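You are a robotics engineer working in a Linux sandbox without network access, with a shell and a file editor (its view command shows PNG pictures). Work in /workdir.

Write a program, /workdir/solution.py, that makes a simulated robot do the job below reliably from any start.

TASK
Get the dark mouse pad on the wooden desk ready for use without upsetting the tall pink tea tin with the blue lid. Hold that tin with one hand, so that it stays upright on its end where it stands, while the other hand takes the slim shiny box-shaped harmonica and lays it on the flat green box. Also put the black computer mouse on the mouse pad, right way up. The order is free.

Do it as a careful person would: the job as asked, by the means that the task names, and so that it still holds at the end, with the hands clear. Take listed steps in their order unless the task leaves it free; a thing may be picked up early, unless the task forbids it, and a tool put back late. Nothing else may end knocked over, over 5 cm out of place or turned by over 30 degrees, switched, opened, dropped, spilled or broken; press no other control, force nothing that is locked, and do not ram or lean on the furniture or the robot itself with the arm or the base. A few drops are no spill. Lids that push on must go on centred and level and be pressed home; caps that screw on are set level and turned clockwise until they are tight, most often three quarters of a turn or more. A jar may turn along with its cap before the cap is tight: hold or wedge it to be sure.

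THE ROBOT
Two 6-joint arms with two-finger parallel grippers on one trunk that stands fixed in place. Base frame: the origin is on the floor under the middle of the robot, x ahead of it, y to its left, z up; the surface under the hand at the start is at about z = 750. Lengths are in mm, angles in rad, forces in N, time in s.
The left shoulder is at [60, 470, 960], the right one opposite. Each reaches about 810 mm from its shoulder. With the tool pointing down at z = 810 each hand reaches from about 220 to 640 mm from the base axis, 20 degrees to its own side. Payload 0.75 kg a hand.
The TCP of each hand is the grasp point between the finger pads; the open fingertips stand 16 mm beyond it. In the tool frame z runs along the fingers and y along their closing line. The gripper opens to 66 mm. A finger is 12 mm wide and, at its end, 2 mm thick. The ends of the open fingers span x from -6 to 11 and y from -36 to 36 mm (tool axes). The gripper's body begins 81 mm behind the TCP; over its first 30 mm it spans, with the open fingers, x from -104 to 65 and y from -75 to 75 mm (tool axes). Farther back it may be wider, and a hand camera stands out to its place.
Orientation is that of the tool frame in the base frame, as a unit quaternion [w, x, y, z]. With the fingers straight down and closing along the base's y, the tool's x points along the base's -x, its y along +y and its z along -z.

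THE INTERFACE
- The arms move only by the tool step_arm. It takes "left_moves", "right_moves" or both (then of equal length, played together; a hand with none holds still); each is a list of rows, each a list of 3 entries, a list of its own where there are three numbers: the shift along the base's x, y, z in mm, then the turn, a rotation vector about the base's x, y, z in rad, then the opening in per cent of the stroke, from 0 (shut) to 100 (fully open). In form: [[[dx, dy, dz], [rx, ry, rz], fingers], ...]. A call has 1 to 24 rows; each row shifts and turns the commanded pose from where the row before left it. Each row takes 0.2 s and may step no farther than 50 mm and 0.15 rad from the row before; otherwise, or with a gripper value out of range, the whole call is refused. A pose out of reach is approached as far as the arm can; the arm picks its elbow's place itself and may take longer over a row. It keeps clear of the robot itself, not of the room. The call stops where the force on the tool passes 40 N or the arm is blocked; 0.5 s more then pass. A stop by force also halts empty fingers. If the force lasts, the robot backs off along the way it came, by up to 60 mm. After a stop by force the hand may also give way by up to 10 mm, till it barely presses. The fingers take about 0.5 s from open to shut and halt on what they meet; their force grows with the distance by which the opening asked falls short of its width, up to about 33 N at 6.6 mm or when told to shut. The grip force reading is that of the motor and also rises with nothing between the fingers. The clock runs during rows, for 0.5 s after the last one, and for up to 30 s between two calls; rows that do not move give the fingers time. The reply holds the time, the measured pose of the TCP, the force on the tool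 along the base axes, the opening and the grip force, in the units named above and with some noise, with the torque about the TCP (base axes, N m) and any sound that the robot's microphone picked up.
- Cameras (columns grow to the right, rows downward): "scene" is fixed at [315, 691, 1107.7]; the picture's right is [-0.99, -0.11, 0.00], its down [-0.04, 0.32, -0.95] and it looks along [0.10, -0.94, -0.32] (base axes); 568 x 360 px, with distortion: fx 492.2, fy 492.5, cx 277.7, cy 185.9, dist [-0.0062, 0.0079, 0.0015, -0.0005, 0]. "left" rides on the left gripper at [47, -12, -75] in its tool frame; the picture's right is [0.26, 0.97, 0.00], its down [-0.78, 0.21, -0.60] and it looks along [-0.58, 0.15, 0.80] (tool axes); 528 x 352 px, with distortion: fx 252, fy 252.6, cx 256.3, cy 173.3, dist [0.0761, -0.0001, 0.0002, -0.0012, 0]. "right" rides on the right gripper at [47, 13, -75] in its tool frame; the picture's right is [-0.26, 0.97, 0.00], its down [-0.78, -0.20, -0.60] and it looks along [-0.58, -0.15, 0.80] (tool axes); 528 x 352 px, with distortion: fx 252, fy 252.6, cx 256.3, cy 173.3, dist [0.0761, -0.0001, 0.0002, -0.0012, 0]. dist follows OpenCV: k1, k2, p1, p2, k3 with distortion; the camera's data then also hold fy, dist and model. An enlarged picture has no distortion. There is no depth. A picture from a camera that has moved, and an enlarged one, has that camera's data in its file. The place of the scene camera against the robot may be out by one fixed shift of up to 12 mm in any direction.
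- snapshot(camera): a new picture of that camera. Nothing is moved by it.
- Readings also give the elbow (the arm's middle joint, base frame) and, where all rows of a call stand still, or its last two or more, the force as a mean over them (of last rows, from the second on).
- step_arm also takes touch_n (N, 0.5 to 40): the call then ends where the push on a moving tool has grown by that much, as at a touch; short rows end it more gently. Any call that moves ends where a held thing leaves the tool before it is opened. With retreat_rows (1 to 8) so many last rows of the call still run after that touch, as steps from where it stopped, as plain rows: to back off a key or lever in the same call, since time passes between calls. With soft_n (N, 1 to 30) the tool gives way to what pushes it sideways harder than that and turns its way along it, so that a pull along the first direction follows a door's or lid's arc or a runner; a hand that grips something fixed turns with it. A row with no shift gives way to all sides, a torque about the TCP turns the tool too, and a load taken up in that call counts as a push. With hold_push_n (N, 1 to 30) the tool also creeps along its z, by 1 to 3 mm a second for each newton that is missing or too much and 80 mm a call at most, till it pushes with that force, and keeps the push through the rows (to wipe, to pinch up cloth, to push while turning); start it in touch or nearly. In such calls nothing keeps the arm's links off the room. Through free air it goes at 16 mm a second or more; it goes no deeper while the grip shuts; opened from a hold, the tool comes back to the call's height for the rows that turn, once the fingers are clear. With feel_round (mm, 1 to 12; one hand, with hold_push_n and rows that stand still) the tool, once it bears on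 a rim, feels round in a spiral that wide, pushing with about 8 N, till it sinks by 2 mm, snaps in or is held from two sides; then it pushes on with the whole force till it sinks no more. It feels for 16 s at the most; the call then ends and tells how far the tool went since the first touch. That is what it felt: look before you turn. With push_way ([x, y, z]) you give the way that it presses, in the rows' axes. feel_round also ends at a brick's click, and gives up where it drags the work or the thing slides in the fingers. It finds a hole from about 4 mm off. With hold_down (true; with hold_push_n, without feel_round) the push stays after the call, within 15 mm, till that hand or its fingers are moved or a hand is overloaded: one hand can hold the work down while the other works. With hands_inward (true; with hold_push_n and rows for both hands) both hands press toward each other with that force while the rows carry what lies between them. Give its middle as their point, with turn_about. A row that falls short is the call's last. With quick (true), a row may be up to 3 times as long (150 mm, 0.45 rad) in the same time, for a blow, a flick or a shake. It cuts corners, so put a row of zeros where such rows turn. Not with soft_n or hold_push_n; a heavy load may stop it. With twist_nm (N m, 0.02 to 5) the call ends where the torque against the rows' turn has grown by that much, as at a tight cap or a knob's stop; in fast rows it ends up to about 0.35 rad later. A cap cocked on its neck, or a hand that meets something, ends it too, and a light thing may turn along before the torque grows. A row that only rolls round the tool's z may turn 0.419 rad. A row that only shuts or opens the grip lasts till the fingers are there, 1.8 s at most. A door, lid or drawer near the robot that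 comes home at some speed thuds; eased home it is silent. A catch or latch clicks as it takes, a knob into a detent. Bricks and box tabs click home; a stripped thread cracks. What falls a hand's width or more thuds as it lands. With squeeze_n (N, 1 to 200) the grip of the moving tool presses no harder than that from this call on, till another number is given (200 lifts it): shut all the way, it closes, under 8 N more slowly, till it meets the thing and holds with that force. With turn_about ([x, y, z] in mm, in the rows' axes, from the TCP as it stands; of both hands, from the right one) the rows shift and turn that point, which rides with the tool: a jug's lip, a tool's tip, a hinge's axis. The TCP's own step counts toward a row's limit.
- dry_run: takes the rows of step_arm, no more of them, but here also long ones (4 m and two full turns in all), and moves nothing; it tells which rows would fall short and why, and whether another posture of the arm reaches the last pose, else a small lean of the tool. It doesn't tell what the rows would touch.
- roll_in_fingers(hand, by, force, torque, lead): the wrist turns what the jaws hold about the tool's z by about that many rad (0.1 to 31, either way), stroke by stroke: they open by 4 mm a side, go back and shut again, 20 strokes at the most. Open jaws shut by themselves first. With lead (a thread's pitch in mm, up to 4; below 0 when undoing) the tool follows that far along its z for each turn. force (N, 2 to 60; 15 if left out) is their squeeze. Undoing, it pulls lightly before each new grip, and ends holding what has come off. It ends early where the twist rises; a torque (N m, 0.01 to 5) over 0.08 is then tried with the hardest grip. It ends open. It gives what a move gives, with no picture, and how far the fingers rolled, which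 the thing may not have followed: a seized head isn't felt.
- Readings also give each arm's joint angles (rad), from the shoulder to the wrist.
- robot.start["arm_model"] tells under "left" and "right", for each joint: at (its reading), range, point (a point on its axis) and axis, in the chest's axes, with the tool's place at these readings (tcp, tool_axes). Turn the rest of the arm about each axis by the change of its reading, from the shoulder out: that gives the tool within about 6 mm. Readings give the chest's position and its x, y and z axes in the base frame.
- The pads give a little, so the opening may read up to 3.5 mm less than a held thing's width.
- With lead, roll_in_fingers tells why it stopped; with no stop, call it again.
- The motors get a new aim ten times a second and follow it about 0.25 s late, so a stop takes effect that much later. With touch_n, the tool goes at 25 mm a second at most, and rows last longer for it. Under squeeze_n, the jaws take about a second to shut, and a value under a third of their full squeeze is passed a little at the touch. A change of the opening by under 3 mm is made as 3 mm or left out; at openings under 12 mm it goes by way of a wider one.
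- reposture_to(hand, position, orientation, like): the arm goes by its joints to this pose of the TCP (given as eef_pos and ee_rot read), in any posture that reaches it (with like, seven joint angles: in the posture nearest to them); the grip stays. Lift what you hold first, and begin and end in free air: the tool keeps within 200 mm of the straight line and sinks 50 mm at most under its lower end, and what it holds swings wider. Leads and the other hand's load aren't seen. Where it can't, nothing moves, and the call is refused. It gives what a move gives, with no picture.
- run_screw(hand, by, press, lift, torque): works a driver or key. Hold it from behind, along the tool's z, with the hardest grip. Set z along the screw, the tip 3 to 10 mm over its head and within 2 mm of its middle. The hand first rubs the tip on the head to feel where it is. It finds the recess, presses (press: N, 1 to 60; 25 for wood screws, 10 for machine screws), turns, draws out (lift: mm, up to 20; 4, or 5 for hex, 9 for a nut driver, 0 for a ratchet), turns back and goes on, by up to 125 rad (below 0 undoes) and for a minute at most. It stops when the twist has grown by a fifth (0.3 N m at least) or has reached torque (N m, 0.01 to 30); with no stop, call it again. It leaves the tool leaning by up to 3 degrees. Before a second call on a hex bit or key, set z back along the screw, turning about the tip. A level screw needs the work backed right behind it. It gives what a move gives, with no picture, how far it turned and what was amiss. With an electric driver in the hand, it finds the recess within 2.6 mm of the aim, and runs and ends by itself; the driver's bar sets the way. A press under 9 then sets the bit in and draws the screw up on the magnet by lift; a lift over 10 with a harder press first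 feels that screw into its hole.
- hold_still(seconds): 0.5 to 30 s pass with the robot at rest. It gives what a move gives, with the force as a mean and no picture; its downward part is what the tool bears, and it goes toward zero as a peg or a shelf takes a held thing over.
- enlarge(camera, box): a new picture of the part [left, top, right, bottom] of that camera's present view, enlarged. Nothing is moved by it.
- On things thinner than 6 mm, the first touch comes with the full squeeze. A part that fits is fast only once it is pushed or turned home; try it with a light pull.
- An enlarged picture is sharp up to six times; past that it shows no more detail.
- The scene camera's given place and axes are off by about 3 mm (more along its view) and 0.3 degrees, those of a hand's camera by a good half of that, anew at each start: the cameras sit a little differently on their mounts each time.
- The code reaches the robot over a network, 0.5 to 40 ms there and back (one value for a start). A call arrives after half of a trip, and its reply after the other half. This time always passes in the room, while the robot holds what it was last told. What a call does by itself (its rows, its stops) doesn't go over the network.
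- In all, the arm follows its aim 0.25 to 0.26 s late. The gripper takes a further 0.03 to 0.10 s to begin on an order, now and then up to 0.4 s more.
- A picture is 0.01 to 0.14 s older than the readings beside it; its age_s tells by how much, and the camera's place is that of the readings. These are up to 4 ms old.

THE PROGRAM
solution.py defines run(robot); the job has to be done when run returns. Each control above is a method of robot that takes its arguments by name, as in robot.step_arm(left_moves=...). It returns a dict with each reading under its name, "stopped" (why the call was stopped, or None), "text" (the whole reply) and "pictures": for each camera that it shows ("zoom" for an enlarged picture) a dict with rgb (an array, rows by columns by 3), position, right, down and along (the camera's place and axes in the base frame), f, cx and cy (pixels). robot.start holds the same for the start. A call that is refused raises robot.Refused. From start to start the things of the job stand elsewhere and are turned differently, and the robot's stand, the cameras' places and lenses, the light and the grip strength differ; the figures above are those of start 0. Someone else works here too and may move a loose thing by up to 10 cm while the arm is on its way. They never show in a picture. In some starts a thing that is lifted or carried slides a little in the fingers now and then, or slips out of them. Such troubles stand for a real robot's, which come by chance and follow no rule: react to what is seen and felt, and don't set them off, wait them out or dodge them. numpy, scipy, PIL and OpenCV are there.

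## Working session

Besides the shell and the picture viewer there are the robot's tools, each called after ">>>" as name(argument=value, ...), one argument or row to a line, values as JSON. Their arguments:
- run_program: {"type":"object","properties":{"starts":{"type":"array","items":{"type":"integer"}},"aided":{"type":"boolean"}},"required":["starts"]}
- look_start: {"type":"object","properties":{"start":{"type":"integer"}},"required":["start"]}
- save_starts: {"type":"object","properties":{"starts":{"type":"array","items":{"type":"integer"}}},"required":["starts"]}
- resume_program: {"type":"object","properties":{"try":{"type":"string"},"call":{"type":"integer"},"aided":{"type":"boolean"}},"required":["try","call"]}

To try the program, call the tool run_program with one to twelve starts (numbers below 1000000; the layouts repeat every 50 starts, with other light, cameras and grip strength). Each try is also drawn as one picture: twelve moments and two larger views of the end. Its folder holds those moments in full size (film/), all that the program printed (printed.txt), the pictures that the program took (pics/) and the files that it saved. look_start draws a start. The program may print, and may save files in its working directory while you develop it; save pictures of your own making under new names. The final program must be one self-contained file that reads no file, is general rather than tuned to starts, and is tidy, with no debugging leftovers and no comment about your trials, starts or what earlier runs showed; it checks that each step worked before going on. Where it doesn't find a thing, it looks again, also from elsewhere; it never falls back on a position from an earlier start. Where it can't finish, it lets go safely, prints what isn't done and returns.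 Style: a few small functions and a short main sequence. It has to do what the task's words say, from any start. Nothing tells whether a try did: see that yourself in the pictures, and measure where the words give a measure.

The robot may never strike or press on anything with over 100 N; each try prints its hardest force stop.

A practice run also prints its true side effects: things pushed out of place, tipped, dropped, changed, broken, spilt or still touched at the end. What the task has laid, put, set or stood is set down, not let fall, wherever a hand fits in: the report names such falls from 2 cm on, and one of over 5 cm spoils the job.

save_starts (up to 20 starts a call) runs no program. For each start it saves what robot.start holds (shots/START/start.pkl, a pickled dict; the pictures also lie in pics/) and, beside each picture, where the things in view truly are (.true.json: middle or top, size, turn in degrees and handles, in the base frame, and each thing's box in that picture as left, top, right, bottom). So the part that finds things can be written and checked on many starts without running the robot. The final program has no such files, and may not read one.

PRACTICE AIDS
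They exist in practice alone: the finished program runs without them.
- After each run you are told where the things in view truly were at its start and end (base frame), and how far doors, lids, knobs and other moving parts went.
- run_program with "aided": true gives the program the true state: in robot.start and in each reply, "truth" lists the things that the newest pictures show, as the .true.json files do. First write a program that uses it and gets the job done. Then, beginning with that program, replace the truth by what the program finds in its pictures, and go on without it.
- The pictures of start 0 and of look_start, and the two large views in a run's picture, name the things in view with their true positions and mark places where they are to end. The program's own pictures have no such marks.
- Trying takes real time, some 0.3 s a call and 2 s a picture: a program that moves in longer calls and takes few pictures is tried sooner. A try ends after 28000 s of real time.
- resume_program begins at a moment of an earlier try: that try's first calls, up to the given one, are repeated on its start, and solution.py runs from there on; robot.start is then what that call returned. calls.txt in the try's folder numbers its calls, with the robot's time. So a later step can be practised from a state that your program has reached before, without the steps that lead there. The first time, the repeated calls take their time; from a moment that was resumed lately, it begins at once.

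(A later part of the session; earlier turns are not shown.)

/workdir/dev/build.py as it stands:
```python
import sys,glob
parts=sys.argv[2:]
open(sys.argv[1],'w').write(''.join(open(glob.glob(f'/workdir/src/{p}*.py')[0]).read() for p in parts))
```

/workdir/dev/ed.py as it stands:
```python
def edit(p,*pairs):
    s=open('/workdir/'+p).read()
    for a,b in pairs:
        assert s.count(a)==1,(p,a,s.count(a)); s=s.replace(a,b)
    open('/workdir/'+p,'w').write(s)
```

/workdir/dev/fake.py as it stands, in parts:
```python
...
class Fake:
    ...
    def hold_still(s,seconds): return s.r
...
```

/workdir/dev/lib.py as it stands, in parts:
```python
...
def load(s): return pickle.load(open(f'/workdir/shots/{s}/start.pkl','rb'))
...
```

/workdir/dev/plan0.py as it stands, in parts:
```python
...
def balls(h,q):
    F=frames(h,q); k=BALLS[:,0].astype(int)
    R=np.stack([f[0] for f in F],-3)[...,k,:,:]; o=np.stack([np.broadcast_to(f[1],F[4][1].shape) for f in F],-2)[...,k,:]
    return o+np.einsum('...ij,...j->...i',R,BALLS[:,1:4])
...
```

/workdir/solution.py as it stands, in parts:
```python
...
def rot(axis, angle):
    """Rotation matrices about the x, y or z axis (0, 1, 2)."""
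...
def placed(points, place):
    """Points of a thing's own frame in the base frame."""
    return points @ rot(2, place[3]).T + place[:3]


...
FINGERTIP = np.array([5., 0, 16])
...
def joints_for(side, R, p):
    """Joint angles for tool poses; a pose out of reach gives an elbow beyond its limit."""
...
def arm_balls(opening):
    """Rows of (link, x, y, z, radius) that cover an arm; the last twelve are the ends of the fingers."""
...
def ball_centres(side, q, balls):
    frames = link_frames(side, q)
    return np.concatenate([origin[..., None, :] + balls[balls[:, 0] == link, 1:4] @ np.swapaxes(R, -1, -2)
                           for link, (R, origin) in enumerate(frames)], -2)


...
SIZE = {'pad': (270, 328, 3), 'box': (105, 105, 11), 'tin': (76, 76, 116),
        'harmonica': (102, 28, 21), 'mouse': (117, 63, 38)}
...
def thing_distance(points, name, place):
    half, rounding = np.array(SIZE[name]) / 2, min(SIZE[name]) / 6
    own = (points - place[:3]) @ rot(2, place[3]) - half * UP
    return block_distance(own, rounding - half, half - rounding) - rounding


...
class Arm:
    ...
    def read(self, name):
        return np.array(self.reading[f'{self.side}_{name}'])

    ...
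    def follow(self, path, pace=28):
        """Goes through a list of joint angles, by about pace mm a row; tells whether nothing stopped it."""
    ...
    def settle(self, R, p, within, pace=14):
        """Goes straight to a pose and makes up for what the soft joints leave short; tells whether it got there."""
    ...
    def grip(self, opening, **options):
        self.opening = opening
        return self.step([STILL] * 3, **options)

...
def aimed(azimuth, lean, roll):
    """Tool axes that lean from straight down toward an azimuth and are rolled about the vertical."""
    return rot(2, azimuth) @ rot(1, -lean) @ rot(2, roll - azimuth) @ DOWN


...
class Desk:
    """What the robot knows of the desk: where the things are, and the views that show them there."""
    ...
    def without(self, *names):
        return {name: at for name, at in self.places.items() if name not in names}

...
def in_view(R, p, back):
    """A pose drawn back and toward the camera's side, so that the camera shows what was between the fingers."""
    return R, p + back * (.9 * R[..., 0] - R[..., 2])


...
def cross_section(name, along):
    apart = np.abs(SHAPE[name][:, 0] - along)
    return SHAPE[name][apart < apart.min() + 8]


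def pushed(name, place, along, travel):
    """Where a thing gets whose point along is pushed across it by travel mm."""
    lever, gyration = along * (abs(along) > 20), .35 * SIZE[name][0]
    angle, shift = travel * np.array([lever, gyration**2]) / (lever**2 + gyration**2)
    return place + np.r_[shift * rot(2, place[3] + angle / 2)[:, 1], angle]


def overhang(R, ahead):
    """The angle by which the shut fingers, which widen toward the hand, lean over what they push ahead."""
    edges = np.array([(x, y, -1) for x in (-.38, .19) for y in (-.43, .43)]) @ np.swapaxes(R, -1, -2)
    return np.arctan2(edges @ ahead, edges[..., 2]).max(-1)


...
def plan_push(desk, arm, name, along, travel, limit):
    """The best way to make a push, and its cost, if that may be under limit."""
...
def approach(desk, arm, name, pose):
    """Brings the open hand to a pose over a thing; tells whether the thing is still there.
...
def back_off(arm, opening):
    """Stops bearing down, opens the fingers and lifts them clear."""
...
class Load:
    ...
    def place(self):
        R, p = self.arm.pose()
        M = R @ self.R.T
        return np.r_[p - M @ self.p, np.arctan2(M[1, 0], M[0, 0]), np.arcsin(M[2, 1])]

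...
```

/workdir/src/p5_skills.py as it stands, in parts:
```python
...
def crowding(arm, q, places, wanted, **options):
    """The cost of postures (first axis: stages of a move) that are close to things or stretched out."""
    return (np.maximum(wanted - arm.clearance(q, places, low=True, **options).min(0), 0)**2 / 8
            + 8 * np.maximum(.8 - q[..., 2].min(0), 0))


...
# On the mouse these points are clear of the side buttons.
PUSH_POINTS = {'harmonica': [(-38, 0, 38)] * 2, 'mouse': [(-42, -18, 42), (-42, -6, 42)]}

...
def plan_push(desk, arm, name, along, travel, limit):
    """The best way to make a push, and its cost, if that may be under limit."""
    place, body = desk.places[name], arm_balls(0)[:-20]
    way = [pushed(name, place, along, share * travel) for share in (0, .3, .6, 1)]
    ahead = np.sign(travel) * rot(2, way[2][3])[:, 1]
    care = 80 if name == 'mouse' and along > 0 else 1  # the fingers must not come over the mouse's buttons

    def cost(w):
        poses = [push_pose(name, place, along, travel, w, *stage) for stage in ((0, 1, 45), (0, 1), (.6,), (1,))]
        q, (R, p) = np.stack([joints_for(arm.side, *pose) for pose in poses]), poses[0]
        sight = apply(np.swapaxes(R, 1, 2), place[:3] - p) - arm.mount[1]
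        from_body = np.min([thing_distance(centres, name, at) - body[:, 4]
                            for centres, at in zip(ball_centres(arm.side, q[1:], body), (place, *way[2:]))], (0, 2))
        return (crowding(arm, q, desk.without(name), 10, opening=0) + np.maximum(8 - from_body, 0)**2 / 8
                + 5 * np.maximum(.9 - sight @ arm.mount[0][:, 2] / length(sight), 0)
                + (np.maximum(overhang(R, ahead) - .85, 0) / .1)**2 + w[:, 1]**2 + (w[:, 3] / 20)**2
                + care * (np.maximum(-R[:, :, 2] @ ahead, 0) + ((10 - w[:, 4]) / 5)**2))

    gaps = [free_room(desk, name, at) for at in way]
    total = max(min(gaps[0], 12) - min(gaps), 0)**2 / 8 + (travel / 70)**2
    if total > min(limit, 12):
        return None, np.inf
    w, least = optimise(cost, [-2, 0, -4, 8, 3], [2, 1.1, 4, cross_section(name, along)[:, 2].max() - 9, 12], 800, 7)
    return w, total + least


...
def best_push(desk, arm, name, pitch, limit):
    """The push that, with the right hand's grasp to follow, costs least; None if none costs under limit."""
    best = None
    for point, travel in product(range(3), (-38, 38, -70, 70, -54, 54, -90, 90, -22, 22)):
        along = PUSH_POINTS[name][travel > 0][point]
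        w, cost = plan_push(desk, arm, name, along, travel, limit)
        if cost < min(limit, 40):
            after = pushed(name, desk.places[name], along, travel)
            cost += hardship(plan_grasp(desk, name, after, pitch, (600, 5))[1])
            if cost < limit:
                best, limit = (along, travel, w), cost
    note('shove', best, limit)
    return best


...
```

```bash
cd /workdir; cat > dev/mkexp.py <<'E'
"""mkexp.py RUN_startN view body.py : a solution.py that takes up the state of that run at that view"""
import sys,pickle,glob,types,numpy as np; sys.path.insert(0,'/workdir/src')
src=''.join(open(glob.glob(f'/workdir/src/{p}*.py')[0]).read() for p in('p1','p2','p3','p4','p5'))
G={'note':lambda *a:None}; exec(src,G)
d='/workdir/runs/'+sys.argv[1]; v=int(sys.argv[2])
start=pickle.load(open(d+'/log.pkl','rb'))[0]; st,_,le,re_=pickle.load(open(d+'/state.pkl','rb'))
D=G['Desk'](types.SimpleNamespace(start=start))
state=dict(places={k:x.tolist() for k,x in st[v][0].items()},err={'left':le.tolist(),'right':re_.tolist()},mount={a.side:[m.tolist() for m in a.mount] for a in (D.left,D.right)})
pre=f'''
STATE = {state!r}
def taken_up(robot):
    import types
    r = robot.hold_still(seconds=.5); fake = dict(right=[1, 0, 0], down=[0, 1, 0], along=[0, 0, 1], position=np.zeros(3))
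    r['pictures'] = dict(left=fake, right=fake); desk = Desk(types.SimpleNamespace(start=r))
    desk.places = {{k: np.array(x) for k, x in STATE['places'].items()}}
    for a in (desk.left, desk.right): a.robot, a.error, a.mount = robot, np.array(STATE['err'][a.side]), tuple(map(np.array, STATE['mount'][a.side]))
    return desk
'''
open('/workdir/solution.py','w').write(src+pre+open(sys.argv[3]).read()+open('/workdir/src/x0_log.py').read())
E
cat > src/w7_hook.py <<'E'

ALONG, TRAVEL, H0, H1 = 42, 60, 7, 16
def push_pose(name, place, along, travel, w, share, off=0, up=0, back=0):
    side, R, now = -np.sign(travel), aimed(*w.T[:3]), pushed(name, place, along, share * travel)
    midway = rot(2, (place[3] + now[3]) / 2)
    run = R[..., 2] @ midway / -R[..., 2, 2:]
    slope = np.tan(np.clip(overhang(R, -side * midway[:, 1]), 0, 1.2))[..., None]
    section, height = cross_section(name, along), 0 * w[..., 3] + H0 + (H1 - H0) * share
    rise = section[:, 2] - height[..., None]
    flanks = section[:, 1] + np.where(rise > 0, slope, 1) * rise + 4 * np.hypot(1, slope)
    met_at = np.maximum(section[flanks.argmax(-1), 2] - height, 0)
    tip = np.stack([along + run[..., 0] * met_at, side * (flanks.max(-1) + off * w[..., 4]), height + up], -1)
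    contact = np.array([along, side * SIZE[name][1] / 3, 0])
    return in_view(R, placed(tip, place) + placed(contact, now) - placed(contact, place) - R @ FINGERTIP, back)


def run(robot):
    desk = taken_up(robot); arm = desk.right; name = 'mouse'
    def T():
        m = [t for t in arm.reading['truth'] if t['name'] == 'wireless mouse']
        return np.array([*m[0]['centre'], m[0]['yaw'], m[0]['tilt']]) if m else np.zeros(5)
    def B(): return ''.join('%s=%.1f' % (t['name'], t['now']) for t in arm.reading['truth'] if abs(t.get('now', 0)) > .05 and 'mouse' in t['name']) + ' ' + str(arm.reading.get('heard'))
    w, c = plan_push(desk, arm, name, ALONG, TRAVEL, 999); print(w, c)
    pose = lambda *s: push_pose(name, desk.places[name], ALONG, TRAVEL, w, *s)
    if approach(desk, arm, name, pose(0, 1, 45)):
        arm.grip(0, squeeze_n=10); arm.settle(*pose(0, 1, 35), 4); arm.settle(*pose(0, 1), 2.5, 8)
        print('down', arm.pose()[1] - pose(0, 1)[1], T(), B())
        for part in np.split(np.linspace(0, 1, 12), 4):
            arm.follow([joints_for('right', *pose(s)) for s in part], 6); R, p = arm.pose()
            print(p + R @ FINGERTIP, p - pose(part[-1])[1], T(), B())
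        back_off(arm, 0); print(T(), B(), pushed(name, desk.places[name], ALONG, TRAVEL))
E
python dev/mkexp.py 037_start48 16 src/w7_hook.py; python -c "compile(open('/workdir/solution.py').read(),'s','exec')"
```

```text
(no output)
```

>>> resume_program(
  try="037_start48",
  call=84,
  aided=true,
)

```text
start 48: the program ran to its end; ended at 269 s after 22 calls; force stops 0; side effects: none; picture: runs/038_start48/film.png
truly, at the start (base frame, mm): tea tin middle [485.0, 201.0, 809.0], turned -36.0 degrees; harmonica middle [507.0, 25.0, 763.0], turned -103.0 degrees; green string box middle [444.0, -114.0, 755.0], turned -23.0 degrees; wireless mouse middle [596.0, -124.0, 769.0], turned 10.0 degrees; mouse pad top [555.0, 141.0, 753.0], turned -90.0 degrees; foam windscreen middle [344.0, 342.0, 981.0], turned 136.0 degrees; microphone middle [337.0, 337.0, 949.0], turned to -0.0 degrees (shut -25.0, open 25.0); microphone mute button middle [307.0, 325.0, 925.0], slid to -0.0 (shut 0.0, open 2.0); toy robot middle [414.0, -229.0, 820.0], turned -140.0 degrees; computer glass door middle [543.0, -206.0, 958.0], turned to 0.0 degrees (shut 0.0, open 42.0); microphone plug middle [319.0, 323.0, 866.0], turned -90.0 degrees; lid middle [485.0, 201.0, 860.0], turned -36.0 degrees; green string box flap middle [444.0, -115.0, 761.0], turned to -0.0 degrees (shut 0.0, open 150.0); boom head middle [389.0, 397.0, 903.0], turned to -0.0 degrees (shut -45.0, open 12.0); mouse forward button middle [565.0, -114.0, 769.0], slid to -0.0 (shut 0.0, open 1.0); mouse back button middle [567.0, -130.0, 769.0], slid to -0.0 (shut 0.0, open 1.0)
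truly, at the end (base frame, mm): tea tin middle [481.0, 194.0, 809.0], turned -37.0 degrees; harmonica middle [444.0, -116.0, 772.0], turned 114.0 degrees; green string box middle [444.0, -114.0, 755.0], turned -23.0 degrees; wireless mouse middle [561.0, -149.0, 769.0], turned 33.0 degrees; mouse pad top [554.0, 138.0, 753.0], turned -90.0 degrees; second mouse button middle [557.0, -115.0, 773.0], slid to -0.0 (shut 0.0, open 1.0); scroll wheel middle [543.0, -122.0, 772.0], turned to 0.0 degrees (shut 0.0, open 360.0); main mouse button middle [531.0, -132.0, 774.0], slid to -0.0 (shut 0.0, open 1.0); mouse forward button middle [528.0, -153.0, 769.0], slid to -0.0 (shut 0.0, open 1.0); mouse back button middle [537.0, -166.0, 769.0], slid to -0.0 (shut 0.0, open 1.0); green string box flap middle [444.0, -115.0, 761.0], turned to -0.0 degrees (shut 0.0, open 150.0); computer glass door middle [543.0, -207.0, 958.0], turned to -0.0 degrees (shut 0.0, open 42.0); stitched cloth coaster middle [735.0, -96.0, 753.0], turned -90.0 degrees; toy robot middle [413.0, -230.0, 820.0], turned -140.0 degrees; green water bottle middle [758.0, -88.0, 887.0], turned -90.0 degrees; foam windscreen middle [344.0, 342.0, 981.0], turned 136.0 degrees
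truly, parts that move: microphone turns from -25 (shut) to 25 (open) degrees: -0 at the start, -0 to -0 on the way, -0 at the end; microphone mute button slides from 0 (shut) to 2 (open) mm: -0 at the start, -0 to -0 on the way, -0 at the end; computer glass door turns from 0 (shut) to 42 (open) degrees: 0 at the start, 0 to 0 on the way, -0 at the end; green string box flap turns from 0 (shut) to 150 (open) degrees: -0 at the start, -0 to -0 on the way, -0 at the end; boom head turns from -45 (shut) to 12 (open) degrees: -0 at the start, -0 to -0 on the way, -0 at the end; mouse forward button slides from 0 (shut) to 1 (open) mm: -0 at the start, -0 to -0 on the way, -0 at the end; mouse back button slides from 0 (shut) to 1 (open) mm: -0 at the start, -0 to -0 on the way, -0 at the end; forward arrow key slides from 0 (shut) to 4 (open) mm: -0 at the start, -0 to -0 on the way, -0 at the end
[ 0.02  0.8   0.03 14.17  8.78] 90.29402310946513
down [-0.77  1.61 -0.88] [ 595. -125.  769.   11.    0.] second mouse button=1.0 click, click, click, click
[626.94 -87.81 755.27] [ 5.19 -6.61 -3.37] [ 579. -136.  769.   12.    0.] second mouse button=1.2 None
[608.67 -93.55 764.87] [ 6.83 -8.91  3.74] [ 574. -138.  769.   16.    0.]  click
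[582.51 -91.42 765.02] [ 0.56 -0.5   1.47] [ 566. -143.  769.   25.    0.]  None
[563.92 -99.59 768.09] [0.93 0.37 2.12] [ 561. -149.  769.   33.    0.]  None
[ 561. -149.  769.   33.    0.]  None [ 566.68 -141.57  750.      2.45]
```

```bash
cd /workdir/dev; cp ../solution.py /tmp/exp.py; cd ..; python dev/build.py solution.py p1 p2 p3 p4 p5 x0; cd dev; ls -d ../runs/0[23]*_start{11,61,34,84,46,48,96,98,20,70,13,63} 2>/dev/null | tr '\n' ' '; for d in ../runs/0[23]*_start{11,61,34,84}; do echo $d; grep -h "shove\|grasp mouse\|STOP" $d/notes.txt 2>/dev/null | cut -c1-130; done; diff ../old/src_033/p5_skills.py ../src/p5_skills.py | grep '^<' | cut -c1-170
```

```text
../runs/021_start13 ../runs/022_start11 ../runs/022_start20 ../runs/022_start34 ../runs/023_start20 ../runs/024_start11 ../runs/024_start20 ../runs/024_start34 ../runs/025_start20 ../runs/026_start20 ../runs/031_start70 ../runs/032_start46 ../runs/032_start48 ../runs/033_start46 ../runs/033_start48 ../runs/035_start48 ../runs/037_start46 ../runs/037_start48 ../runs/037_start70 ../runs/037_start96 ../runs/037_start98 ../runs/038_start48 ../runs/022_start11
[30] grasp mouse 0.07 [ -0.18   0.28  -0.15   0.02 -12.33] 183.62
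[30] shove (-18, 90, array([-0.25,  1.09,  4.  , 22.8 ])) 12.02
[31] STOP right 366.40 stopped in row 9 (right hand): the force on the tool passed its limit at 43 N (the readings are from [-6.2 
[34] grasp mouse 0.08 [ -0.81   0.22  -0.15   0.01 -12.34] 238.92
[34] shove (-18, 90, array([-0.21,  1.1 , -2.32, 22.8 ])) 18.86
[35] STOP right 442.50 stopped in row 9 (right hand): the force on the tool passed its limit at 40 N (the readings are from [-3.8 
[38] grasp mouse 0.07 [  1.     0.    -0.15   0.02 -12.  ] 338.37
[38] shove (-42, 90, array([-0.3 ,  1.1 , -2.27, 22.8 ])) 18.08
[40] grasp mouse 0.08 [ -0.18   0.01  -0.15  -0.02 -12.43] 339.61
[40] shove (-42, 90, array([-0.25,  1.1 ,  1.94, 22.8 ])) 10.69
[41] STOP right 584.30 stopped in row 9 (right hand): the force on the tool passed its limit at 40 N (the readings are from [-7.  
[42] grasp mouse 0.07 [  1.    -0.09  -0.15   0.02 -12.35] 397.67
[42] shove (-42, 90, array([-0.24,  1.1 ,  4.  , 22.8 ])) 17.35
[44] grasp mouse 0.07 [  0.69  -0.11  -0.15   0.   -12.69] 386.09
[44] shove (-42, 90, array([-0.2 ,  1.1 ,  1.87, 22.78])) 12.85
[48] grasp mouse 0.08 [  0.38  -0.05  -0.15   0.02 -12.69] 283.15
[48] shove (-42, 90, array([-0.21,  1.05,  2.06, 22.8 ])) 7.06
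[50] grasp mouse 0.07 [ -0.85   0.02  -0.15  -0.02 -12.48] 211.82
[50] shove (-42, 90, array([-0.34,  0.89,  2.51, 22.64])) 5.34
[54] grasp mouse 0.07 [ -0.89  -0.17  -0.01  -0.   -12.85] 0.08
[55] STOP right 926.20 stopped in row 10 (right hand): the held thing left the tool; the commanded pose is now the measured [0.4 0
[59] grasp mouse 0.19 [ -0.56  -0.19  -0.    -0.   -12.7 ] 0.11
../runs/024_start11
[14] grasp mouse 0.07 [ -0.84   0.28  -0.15   0.02 -12.71] 191.88
[14] shove (42, 90, array([-0.41,  0.7 ,  3.27, 21.01])) 14.07
[18] grasp mouse 0.12 [ -0.99   0.6   -0.15   0.02 -12.28] 39.36
[18] shove (-42, -22, array([-0.58,  0.75,  2.37,  8.02])) 5.20
[20] grasp mouse 0.07 [ -0.8    0.59  -0.15   0.02 -12.14] 53.63
[20] shove (42, 70, array([-0.48,  0.66, -2.9 , 22.52])) 7.52
[24] grasp mouse 0.07 [ -0.38   0.79  -0.01   0.02 -12.29] 1.80
../runs/0[23]*_start61
../runs/022_start34
[14] grasp mouse 0.26 [ -0.51   0.28   0.02  -0.02 -12.71] 1137.02
[14] shove (-42, -70, array([-0.15,  1.07,  1.03, 21.63])) 12.42
[16] grasp mouse 0.27 [  0.77   0.17   0.02  -0.02 -12.76] 1087.09
[16] shove (-42, -70, array([-0.14,  1.1 ,  1.06, 22.62])) 15.58
[18] grasp mouse 0.26 [  0.74   0.16   0.02  -0.01 -12.41] 1069.12
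[18] shove (-42, -70, array([-0.22,  1.04, -0.7 , 22.8 ])) 11.61
[22] grasp mouse 0.26 [  0.86  -0.26   0.02   0.02 -12.34] 296.01
[22] shove (-42, -22, array([-0.33,  0.74, -0.68,  8.58])) 2.78
[24] grasp mouse 0.27 [  0.24  -0.58   0.02   0.02 -12.23] 20.77
[24] shove (-42, -22, array([-0.39,  0.62, -0.76,  8.  ])) 2.61
[26] grasp mouse 0.27 [  0.79  -0.68   0.     0.01 -12.84] 1.27
../runs/024_start34
[14] grasp mouse 0.26 [ -0.74   0.28   0.02   0.02 -12.82] 1135.08
[14] shove (-42, -70, array([-0.19,  1.01,  0.08, 22.55])) 26.06
[16] grasp mouse 0.26 [ -0.87   0.28   0.02  -0.02 -12.23] 1114.42
[16] shove (-42, -70, array([-0.16,  1.04,  0.03, 22.08])) 26.95
[18] grasp mouse 0.30 [ -0.08   0.28   0.02  -0.02 -12.73] 1100.12
[18] shove (-42, -70, array([-0.18,  1.04, -0.02, 22.62])) 25.05
[20] grasp mouse 0.26 [ -0.92   0.29   0.02  -0.02 -12.73] 1103.34
[20] shove (-42, -90, array([-0.2 ,  0.91, -0.08, 22.8 ])) 30.23
[24] grasp mouse 0.26 [ -0.74   0.18   0.02  -0.01 -12.  ] 968.78
[24] shove (-42, -54, array([-0.29,  0.82,  0.11, 22.57])) 6.13
[26] grasp mouse 0.30 [ -0.17   0.18   0.02  -0.01 -12.96] 962.36
[26] shove (-42, -70, array([-0.3 ,  0.81,  0.01, 22.8 ])) 6.45
[30] grasp mouse 0.26 [  0.13  -0.23   0.02   0.02 -12.03] 423.91
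[30] shove (-42, -22, array([-0.36,  0.69,  3.37, 20.11])) 4.01
[32] grasp mouse 0.26 [  0.44  -0.71   0.02   0.02 -12.87] 2.37
../runs/0[23]*_start84
<     """The tool's pose across a thing; higher up it keeps a little to the left, clear of the mouse's side buttons."""
< # Where along a thing it may be pushed: at its ends to turn it, at its middle to shift it.
< PUSH_POINTS = {'harmonica': (-38, 0, 38), 'mouse': (-42, -18, 42)}
< def push_pose(name, place, along, travel, w, share, gap=0, up=0, back=0):
<     """The pose of the shut fingers at a share of a push; w holds their azimuth, lean, roll and height.
<     Fingers that lean over the thing meet it above their tips.
<     apart = np.abs(SHAPE[name][:, 0] - along)
<     section = SHAPE[name][apart < apart.min() + 8]
<     rise = section[:, 2] - w[..., 3:]
<     met_at = np.maximum(section[flanks.argmax(-1), 2] - w[..., 3], 0)
<     tip = np.stack([along + run[..., 0] * met_at, side * (flanks.max(-1) + gap), w[..., 3] + up], -1)
<         poses = [push_pose(name, place, along, travel, w, *stage) for stage in ((0, 10, 45), (0, 10), (.6,), (1,))]
<         over_buttons = (name == 'mouse' and along > 0) * 30 + 1
<                 + (np.maximum(overhang(R, ahead) - .85, 0) / .1)**2
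<                 + over_buttons * np.maximum(-R[:, :, 2] @ ahead, 0) + w[:, 1]**2 + (w[:, 3] / 20)**2)
<     w, least = optimise(cost, [-2, 0, -4, 8], [2, 1.1, 4, .6 * SIZE[name][2]], 600, 6)
<     return 4 * np.log1p(cost / 3) + 12 * (cost > 16)
<     for along, travel in product(PUSH_POINTS[name], (-38, 38, -70, 70, -54, 54, -90, 90, -22, 22)):
<         if cost < limit:
<         if cost < limit:
<             best, limit = (along, travel, w), cost
<     if approach(desk, arm, name, pose(0, 10, 45)):
<         arm.settle(*pose(0, 10, 35), 4)
<         if arm.settle(*pose(0, 10), 2.5, 8):
<             arm.follow([joints_for(arm.side, *pose(*stage)) for stage in [*np.linspace(0, 1, 8)[:, None], (1, 8)]], 6)
<     for _ in range(10):
```

```bash
cd /workdir/dev; export OMP_NUM_THREADS=1 OPENBLAS_NUM_THREADS=1; python pe.py 024 025 026 027 028 029 030 031 032 033 034 035 036 037 2>&1 | grep mou | sort -k3,3n -k4,4n | cut -c1-150
```

```text
024_start34 mou  -42  -90 lean 0.91 oh  1.09 h 22.8 z 22.6 29.0 cost 30.23 turn  0.31 of  1.10 shift  17 of  44 []
026_start20 mou  -42  -90 lean 0.79 oh  0.96 h 22.8 z 21.7 31.5 cost  7.50 turn  0.49 of  1.10 shift  23 of  44 []
031_start70 mou  -42  -90 lean 0.79 oh  0.93 h 22.7 z 23.9 28.7 cost  7.96 turn  0.96 of  1.10 shift  53 of  44 []
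037_start46 mou  -42  -90 lean 0.76 oh -0.06 h 17.2 z 18.5 13.4 cost  7.81 turn  1.05 of  1.10 shift  56 of  44 []
037_start48 mou  -42  -90 lean 0.78 oh  0.12 h 15.7 z 15.5 15.7 cost 27.11 turn  0.98 of  1.10 shift  61 of  44 []
037_start70 mou  -42  -90 lean 0.79 oh  0.94 h 21.0 z 20.6 22.7 cost  8.99 turn  0.89 of  1.10 shift  61 of  44 []
037_start96 mou  -42  -90 lean 0.82 oh -0.12 h 20.2 z 21.2 14.2 cost 38.06 turn  1.03 of  1.10 shift  55 of  44 []
037_start98 mou  -42  -90 lean 0.77 oh  0.15 h 20.6 z 19.3 18.9 cost 15.50 turn  1.04 of  1.10 shift  55 of  44 []
024_start34 mou  -42  -70 lean 0.81 oh  0.91 h 22.8 z 22.6 28.3 cost  6.45 turn  0.26 of  0.85 shift  12 of  34 []
031_start55 mou  -42  -54 lean 0.49 oh  0.86 h 13.1 z 13.3 14.7 cost 10.21 turn  0.44 of  0.66 shift  39 of  26 []
036_start47 mou  -42  -54 lean 0.67 oh  0.88 h 14.2 z 13.6 15.8 cost  2.39 turn  0.55 of  0.66 shift  29 of  26 []
025_start17 mou  -42  -38 lean 0.73 oh  0.15 h  8.1 z  6.7  9.0 cost  4.67 turn  0.47 of  0.46 shift  27 of  19 []
026_start20 mou  -42  -38 lean 0.56 oh  0.87 h 20.3 z 15.8 24.8 cost  2.88 turn  0.33 of  0.46 shift  20 of  19 []
028_start31 mou  -42  -38 lean 0.53 oh  0.83 h  8.0 z  7.5 12.3 cost  1.59 turn  0.33 of  0.46 shift  21 of  19 []
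031_start51 mou  -42  -38 lean 0.48 oh  0.85 h 10.4 z  9.3 10.9 cost  1.63 turn  0.32 of  0.46 shift  27 of  19 []
037_start46 mou  -42  -38 lean 0.87 oh  0.57 h 17.8 z 16.5 17.2 cost  4.91 turn  0.50 of  0.46 shift  26 of  19 []
024_start11 mou  -42  -22 lean 0.75 oh  0.11 h  8.0 z  6.9 10.6 cost  5.20 turn  0.14 of  0.27 shift  19 of  11 []
024_start34 mou  -42  -22 lean 0.69 oh  0.89 h 20.1 z 18.9 22.8 cost  4.01 turn  0.22 of  0.27 shift  14 of  11 []
033_start46 mou  -42  -22 lean 0.95 oh  0.69 h 21.7 z 22.1 17.9 cost  6.71 turn  0.08 of  0.27 shift  26 of  11 ['scroll wheel']
033_start48 mou  -42  -22 lean 0.82 oh  0.62 h 18.2 z 17.1 20.8 cost 12.64 turn  0.17 of  0.27 shift  18 of  11 ['scroll wheel']
024_start29 mou  -42   22 lean 0.60 oh  0.86 h 16.2 z 16.0 18.3 cost  2.68 turn -0.21 of -0.27 shift  17 of  11 []
031_start79 mou  -42   22 lean 0.59 oh  0.83 h 17.2 z 18.0 19.3 cost  2.81 turn -0.20 of -0.27 shift  18 of  11 []
025_start23 mou  -42   38 lean 0.80 oh  0.38 h 11.0 z 10.2 10.9 cost  3.42 turn -0.34 of -0.46 shift  27 of  19 []
028_start26 mou  -42   38 lean 0.53 oh  0.89 h 19.5 z 20.5 21.2 cost  2.77 turn -0.10 of -0.46 shift  44 of  19 []
029_start29 mou  -42   38 lean 0.61 oh  0.84 h 16.9 z 17.7 15.1 cost  2.67 turn -0.35 of -0.46 shift  22 of  19 []
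030_start29 mou  -42   38 lean 0.60 oh  0.84 h 16.1 z 16.1 14.3 cost  2.63 turn -0.33 of -0.46 shift  20 of  19 []
031_start50 mou  -42   38 lean 0.34 oh  0.78 h  8.0 z  9.4 10.6 cost  1.30 turn -0.36 of -0.46 shift  31 of  19 []
031_start62 mou  -42   38 lean 0.53 oh  0.86 h 13.1 z 12.7 13.1 cost  2.18 turn -0.33 of -0.46 shift  32 of  19 []
025_start28 mou  -42   54 lean 0.61 oh  0.94 h 22.8 z 24.0 24.6 cost  3.96 turn -0.35 of -0.66 shift  39 of  26 []
025_start30 mou  -42   54 lean 0.85 oh  0.26 h 14.6 z 12.9 14.3 cost  6.02 turn -0.47 of -0.66 shift  34 of  26 []
026_start30 mou  -42   54 lean 0.85 oh  0.27 h 14.5 z 14.1 14.5 cost  6.07 turn -0.43 of -0.66 shift  33 of  26 []
026_start39 mou  -42   54 lean 0.78 oh  0.96 h 22.8 z 23.3 26.2 cost  7.99 turn -0.25 of -0.66 shift  43 of  26 []
031_start57 mou  -42   54 lean 0.59 oh  0.89 h 18.0 z 19.0 18.9 cost  2.80 turn -0.23 of -0.66 shift  55 of  26 []
026_start38 mou  -42   90 lean 0.48 oh  0.25 h  8.0 z  8.0 11.4 cost  3.46 turn -1.04 of -1.10 shift  59 of  44 []
027_start35 mou  -18  -38 lean 0.62 oh  0.91 h 22.6 z 22.8 25.1 cost  3.97 turn  0.02 of  0.00 shift  38 of  38 []
037_start98 mou   -6   22 lean 0.83 oh  0.84 h 28.6 z 29.1 19.7 cost 11.30 turn -0.05 of  0.00 shift  17 of  22 []
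037_start48 mou   -6   38 lean 0.85 oh  1.00 h 29.0 z 28.7 26.0 cost 62.98 turn -0.16 of  0.00 shift  22 of  38 ['second mouse button']
037_start96 mou   -6   38 lean 0.85 oh  1.05 h 29.0 z 30.2 29.5 cost 14.50 turn  0.02 of  0.00 shift  25 of  38 ['second mouse button']
037_start98 mou   -6   38 lean 0.80 oh  0.71 h 29.0 z 31.1 13.1 cost  7.65 turn -0.13 of  0.00 shift  42 of  38 []
037_start98 mou   -6   38 lean 0.84 oh  0.97 h 28.9 z 28.9 24.9 cost 54.07 turn -0.17 of  0.00 shift  16 of  38 ['second mouse button']
037_start98 mou   -6   38 lean 0.88 oh  1.02 h 29.0 z 29.4 29.2 cost 62.89 turn -0.03 of  0.00 shift  12 of  38 []
037_start96 mou   -6   70 lean 0.89 oh  1.07 h 29.0 z 29.0 30.7 cost 64.95 turn -0.11 of  0.00 shift  45 of  70 ['second mouse button']
037_start46 mou   -6   90 lean 0.93 oh  1.12 h 29.0 z 30.8 31.3 cost 59.81 turn -0.15 of  0.00 shift  61 of  90 []
026_start30 mou   42  -54 lean 0.72 oh  0.76 h 22.2 z 22.5 22.8 cost  4.93 turn -0.75 of -0.66 shift  34 of  26 []
025_start23 mou   42  -38 lean 0.66 oh  0.71 h 21.6 z 23.1 21.9 cost  3.63 turn -0.41 of -0.46 shift  24 of  19 []
025_start29 mou   42  -38 lean 0.82 oh  0.43 h 11.3 z 11.6 11.4 cost  2.63 turn -0.36 of -0.46 shift  26 of  19 []
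025_start30 mou   42  -38 lean 0.81 oh  0.77 h 22.1 z 21.6 25.4 cost  4.56 turn -0.49 of -0.46 shift  23 of  19 []
026_start36 mou   42  -38 lean 0.61 oh  0.66 h 16.7 z 17.0 19.4 cost  2.72 turn -0.47 of -0.46 shift  22 of  19 []
026_start38 mou   42  -38 lean 0.64 oh  0.54 h 17.6 z 18.1 19.3 cost  2.32 turn -0.49 of -0.46 shift  23 of  19 []
028_start37 mou   42  -38 lean 0.60 oh  0.65 h 20.6 z 20.3 22.4 cost  2.70 turn -0.49 of -0.46 shift  21 of  19 []
033_start48 mou   42   22 lean 0.64 oh  0.75 h 22.8 z 21.5 25.9 cost 12.29 turn  0.02 of  0.27 shift   2 of  11 ['scroll wheel']
033_start48 mou   42   22 lean 0.66 oh  0.76 h 22.7 z 27.1 22.9 cost 11.61 turn  0.28 of  0.27 shift  10 of  11 ['scroll wheel', 'second mouse button'
033_start46 mou   42   38 lean 0.64 oh  0.83 h 22.8 z 23.5 25.8 cost 13.21 turn  0.22 of  0.46 shift   8 of  19 ['scroll wheel']
033_start48 mou   42   38 lean 0.57 oh  0.86 h 21.5 z 20.2 24.0 cost 15.20 turn  0.12 of  0.46 shift   6 of  19 ['scroll wheel']
033_start48 mou   42   38 lean 0.63 oh  0.79 h 22.0 z 22.3 27.0 cost 12.26 turn  0.02 of  0.46 shift   2 of  19 ['scroll wheel']
037_start48 mou   42   38 lean 0.76 oh  0.72 h 16.7 z 16.2 18.1 cost 29.04 turn  0.16 of  0.46 shift  13 of  19 ['second mouse button']
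033_start46 mou   42   54 lean 0.62 oh  0.86 h 22.8 z 20.8 26.8 cost 16.36 turn  0.41 of  0.66 shift  16 of  26 ['scroll wheel']
033_start48 mou   42   54 lean 0.66 oh  0.98 h 22.8 z 22.4 24.8 cost 20.84 turn  0.21 of  0.66 shift  10 of  26 ['scroll wheel']
033_start48 mou   42   54 lean 0.69 oh  0.85 h 22.4 z 21.6 27.1 cost 20.79 turn -0.02 of  0.66 shift   2 of  26 ['scroll wheel']
024_start11 mou   42   70 lean 0.66 oh  0.71 h 22.5 z 21.0 24.6 cost  7.52 turn  0.43 of  0.85 shift  19 of  34 ['main mouse button']
033_start46 mou   42   70 lean 0.77 oh  0.93 h 22.8 z 24.1 29.9 cost 23.90 turn  0.19 of  0.85 shift  12 of  34 ['scroll wheel']
033_start48 mou   42   70 lean 0.69 oh  0.99 h 22.1 z 21.4 27.7 cost 20.68 turn  0.04 of  0.85 shift   1 of  34 ['scroll wheel']
033_start48 mou   42   70 lean 0.71 oh  0.91 h 22.8 z 23.4 28.6 cost 20.84 turn -0.01 of  0.85 shift   1 of  34 ['scroll wheel']
033_start48 mou   42   70 lean 0.71 oh  0.99 h 22.1 z 22.6 26.7 cost 21.09 turn  0.01 of  0.85 shift   2 of  34 ['scroll wheel']
024_start11 mou   42   90 lean 0.70 oh  0.89 h 21.0 z 21.1 27.4 cost 14.07 turn  0.28 of  1.10 shift  15 of  44 []
033_start46 mou   42   90 lean 0.91 oh  1.04 h 22.8 z 23.9 31.8 cost 29.48 turn  0.12 of  1.10 shift   6 of  44 ['scroll wheel']
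```

```bash
cd /workdir; python - <<'E'
import sys; sys.path.insert(0,'dev')
from ed import edit
edit('src/p5_skills.py',
("(-42, -6, 42)]}","(-42, -14, 42)]}"),
("""    place, body = desk.places[name], arm_balls(0)[:-20]
    way = [pushed(name, place, along, share * travel) for share in (0, .3, .6, 1)]
""","""    place, balls, loose = desk.places[name], arm_balls(0), desk.without(name, 'room', 'pad')
    way = [pushed(name, place, along, share * travel) for share in (0, .3, .6, 1)]
"""),
("""        poses = [push_pose(name, place, along, travel, w, *stage) for stage in ((0, 1, 45), (0, 1), (.6,), (1,))]
""","""        poses = [push_pose(name, place, along, travel, w, *stage) for stage in ((0, 1, 45), (0, 1), [.3], [.6], [1])]
"""),
("""        from_body = np.min([thing_distance(centres, name, at) - body[:, 4]
                            for centres, at in zip(ball_centres(arm.side, q[1:], body), (place, *way[2:]))], (0, 2))
        return (crowding(arm, q, desk.without(name), 10, opening=0) + np.maximum(8 - from_body, 0)**2 / 8
""","""        centres = ball_centres(arm.side, q[1:], balls)
        from_body = np.min([thing_distance(now, name, at) - balls[:, 4] for now, at in zip(centres, way)], 0)[:, :-20]
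        from_loose = np.min([thing_distance(centres, *thing) - balls[:, 4] for thing in loose.items()], (0, 1, 3))
        return (crowding(arm, q, desk.without(name), 10, opening=0)
                + np.maximum(8 - from_body.min(1), 0)**2 / 8 + np.maximum(8 - from_loose, 0)**2
"""),
("cost < min(limit, 40)","cost < min(limit, 60)"))
E
python dev/build.py solution.py p1 p2 p3 p4 p5 x0; cd dev; export OMP_NUM_THREADS=1 OPENBLAS_NUM_THREADS=1; time timeout 570 python feas3.py 46 48 11 20 34 13 18 27 36
```

```text
46 mou 1231 (40: -14 90 lean 0.86 h 29 gap 4 over 0.71) 90 (2: -42 -70 lean 0.57 h 8 gap 11 over -0.18) 3
48 mou 1154 (50: 42 70 lean 0.77 h 17 gap 10 over 0.51) 5
11 mou 211 (13: -14 90 lean 0.85 h 29 gap 9 over 0.69) 1
20 mou 1088 (8: -42 -90 lean 0.79 h 21 gap 6 over 0.58) 1
34 mou 1177 (35: -42 -70 lean 0.87 h 21 gap 5 over 0.63) 3
13 mou 800 (5: -42 -70 lean 0.70 h 20 gap 9 over 0.58) 1
18 mou 535 (11: -42 70 lean 0.91 h 21 gap 5 over 0.63) 4
27 har 9
36 mou 17 (1: 42 -38 lean 0.67 h 17 gap 10 over -0.00) 1
real	4m14.859s
user	6m29.601s
sys	0m42.835s
```

```bash
cd /workdir; python - <<'E'
import sys; sys.path.insert(0,'dev')
from ed import edit
edit('src/p5_skills.py',("care = 80 if","care = 150 if"))
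E
python dev/build.py solution.py p1 p2 p3 p4 p5 x0; cd dev; export OMP_NUM_THREADS=1 OPENBLAS_NUM_THREADS=1; time timeout 570 python feas3.py 48 46; timeout 250 python fake.py 4 | tail -3
```

```text
48 mou 1154 (23: -14 38 lean 0.82 h 29 gap 5 over 0.62) 378 (2: -42 -54 lean 0.79 h 14 gap 12 over -0.25) 6
46 mou 1231 (40: -14 90 lean 0.86 h 29 gap 4 over 0.71) 90 (2: -42 -70 lean 0.57 h 8 gap 11 over -0.18) 3
 4  27s rows 900 views 21 [7, 84, 52] | ti 0.0 gr 0.7 ca 0.3 gr 0.9 ca 1.3 | har 2 mouse [-27. -80.] 
real	1m6.810s
user	1m53.555s
sys	0m12.672s
```

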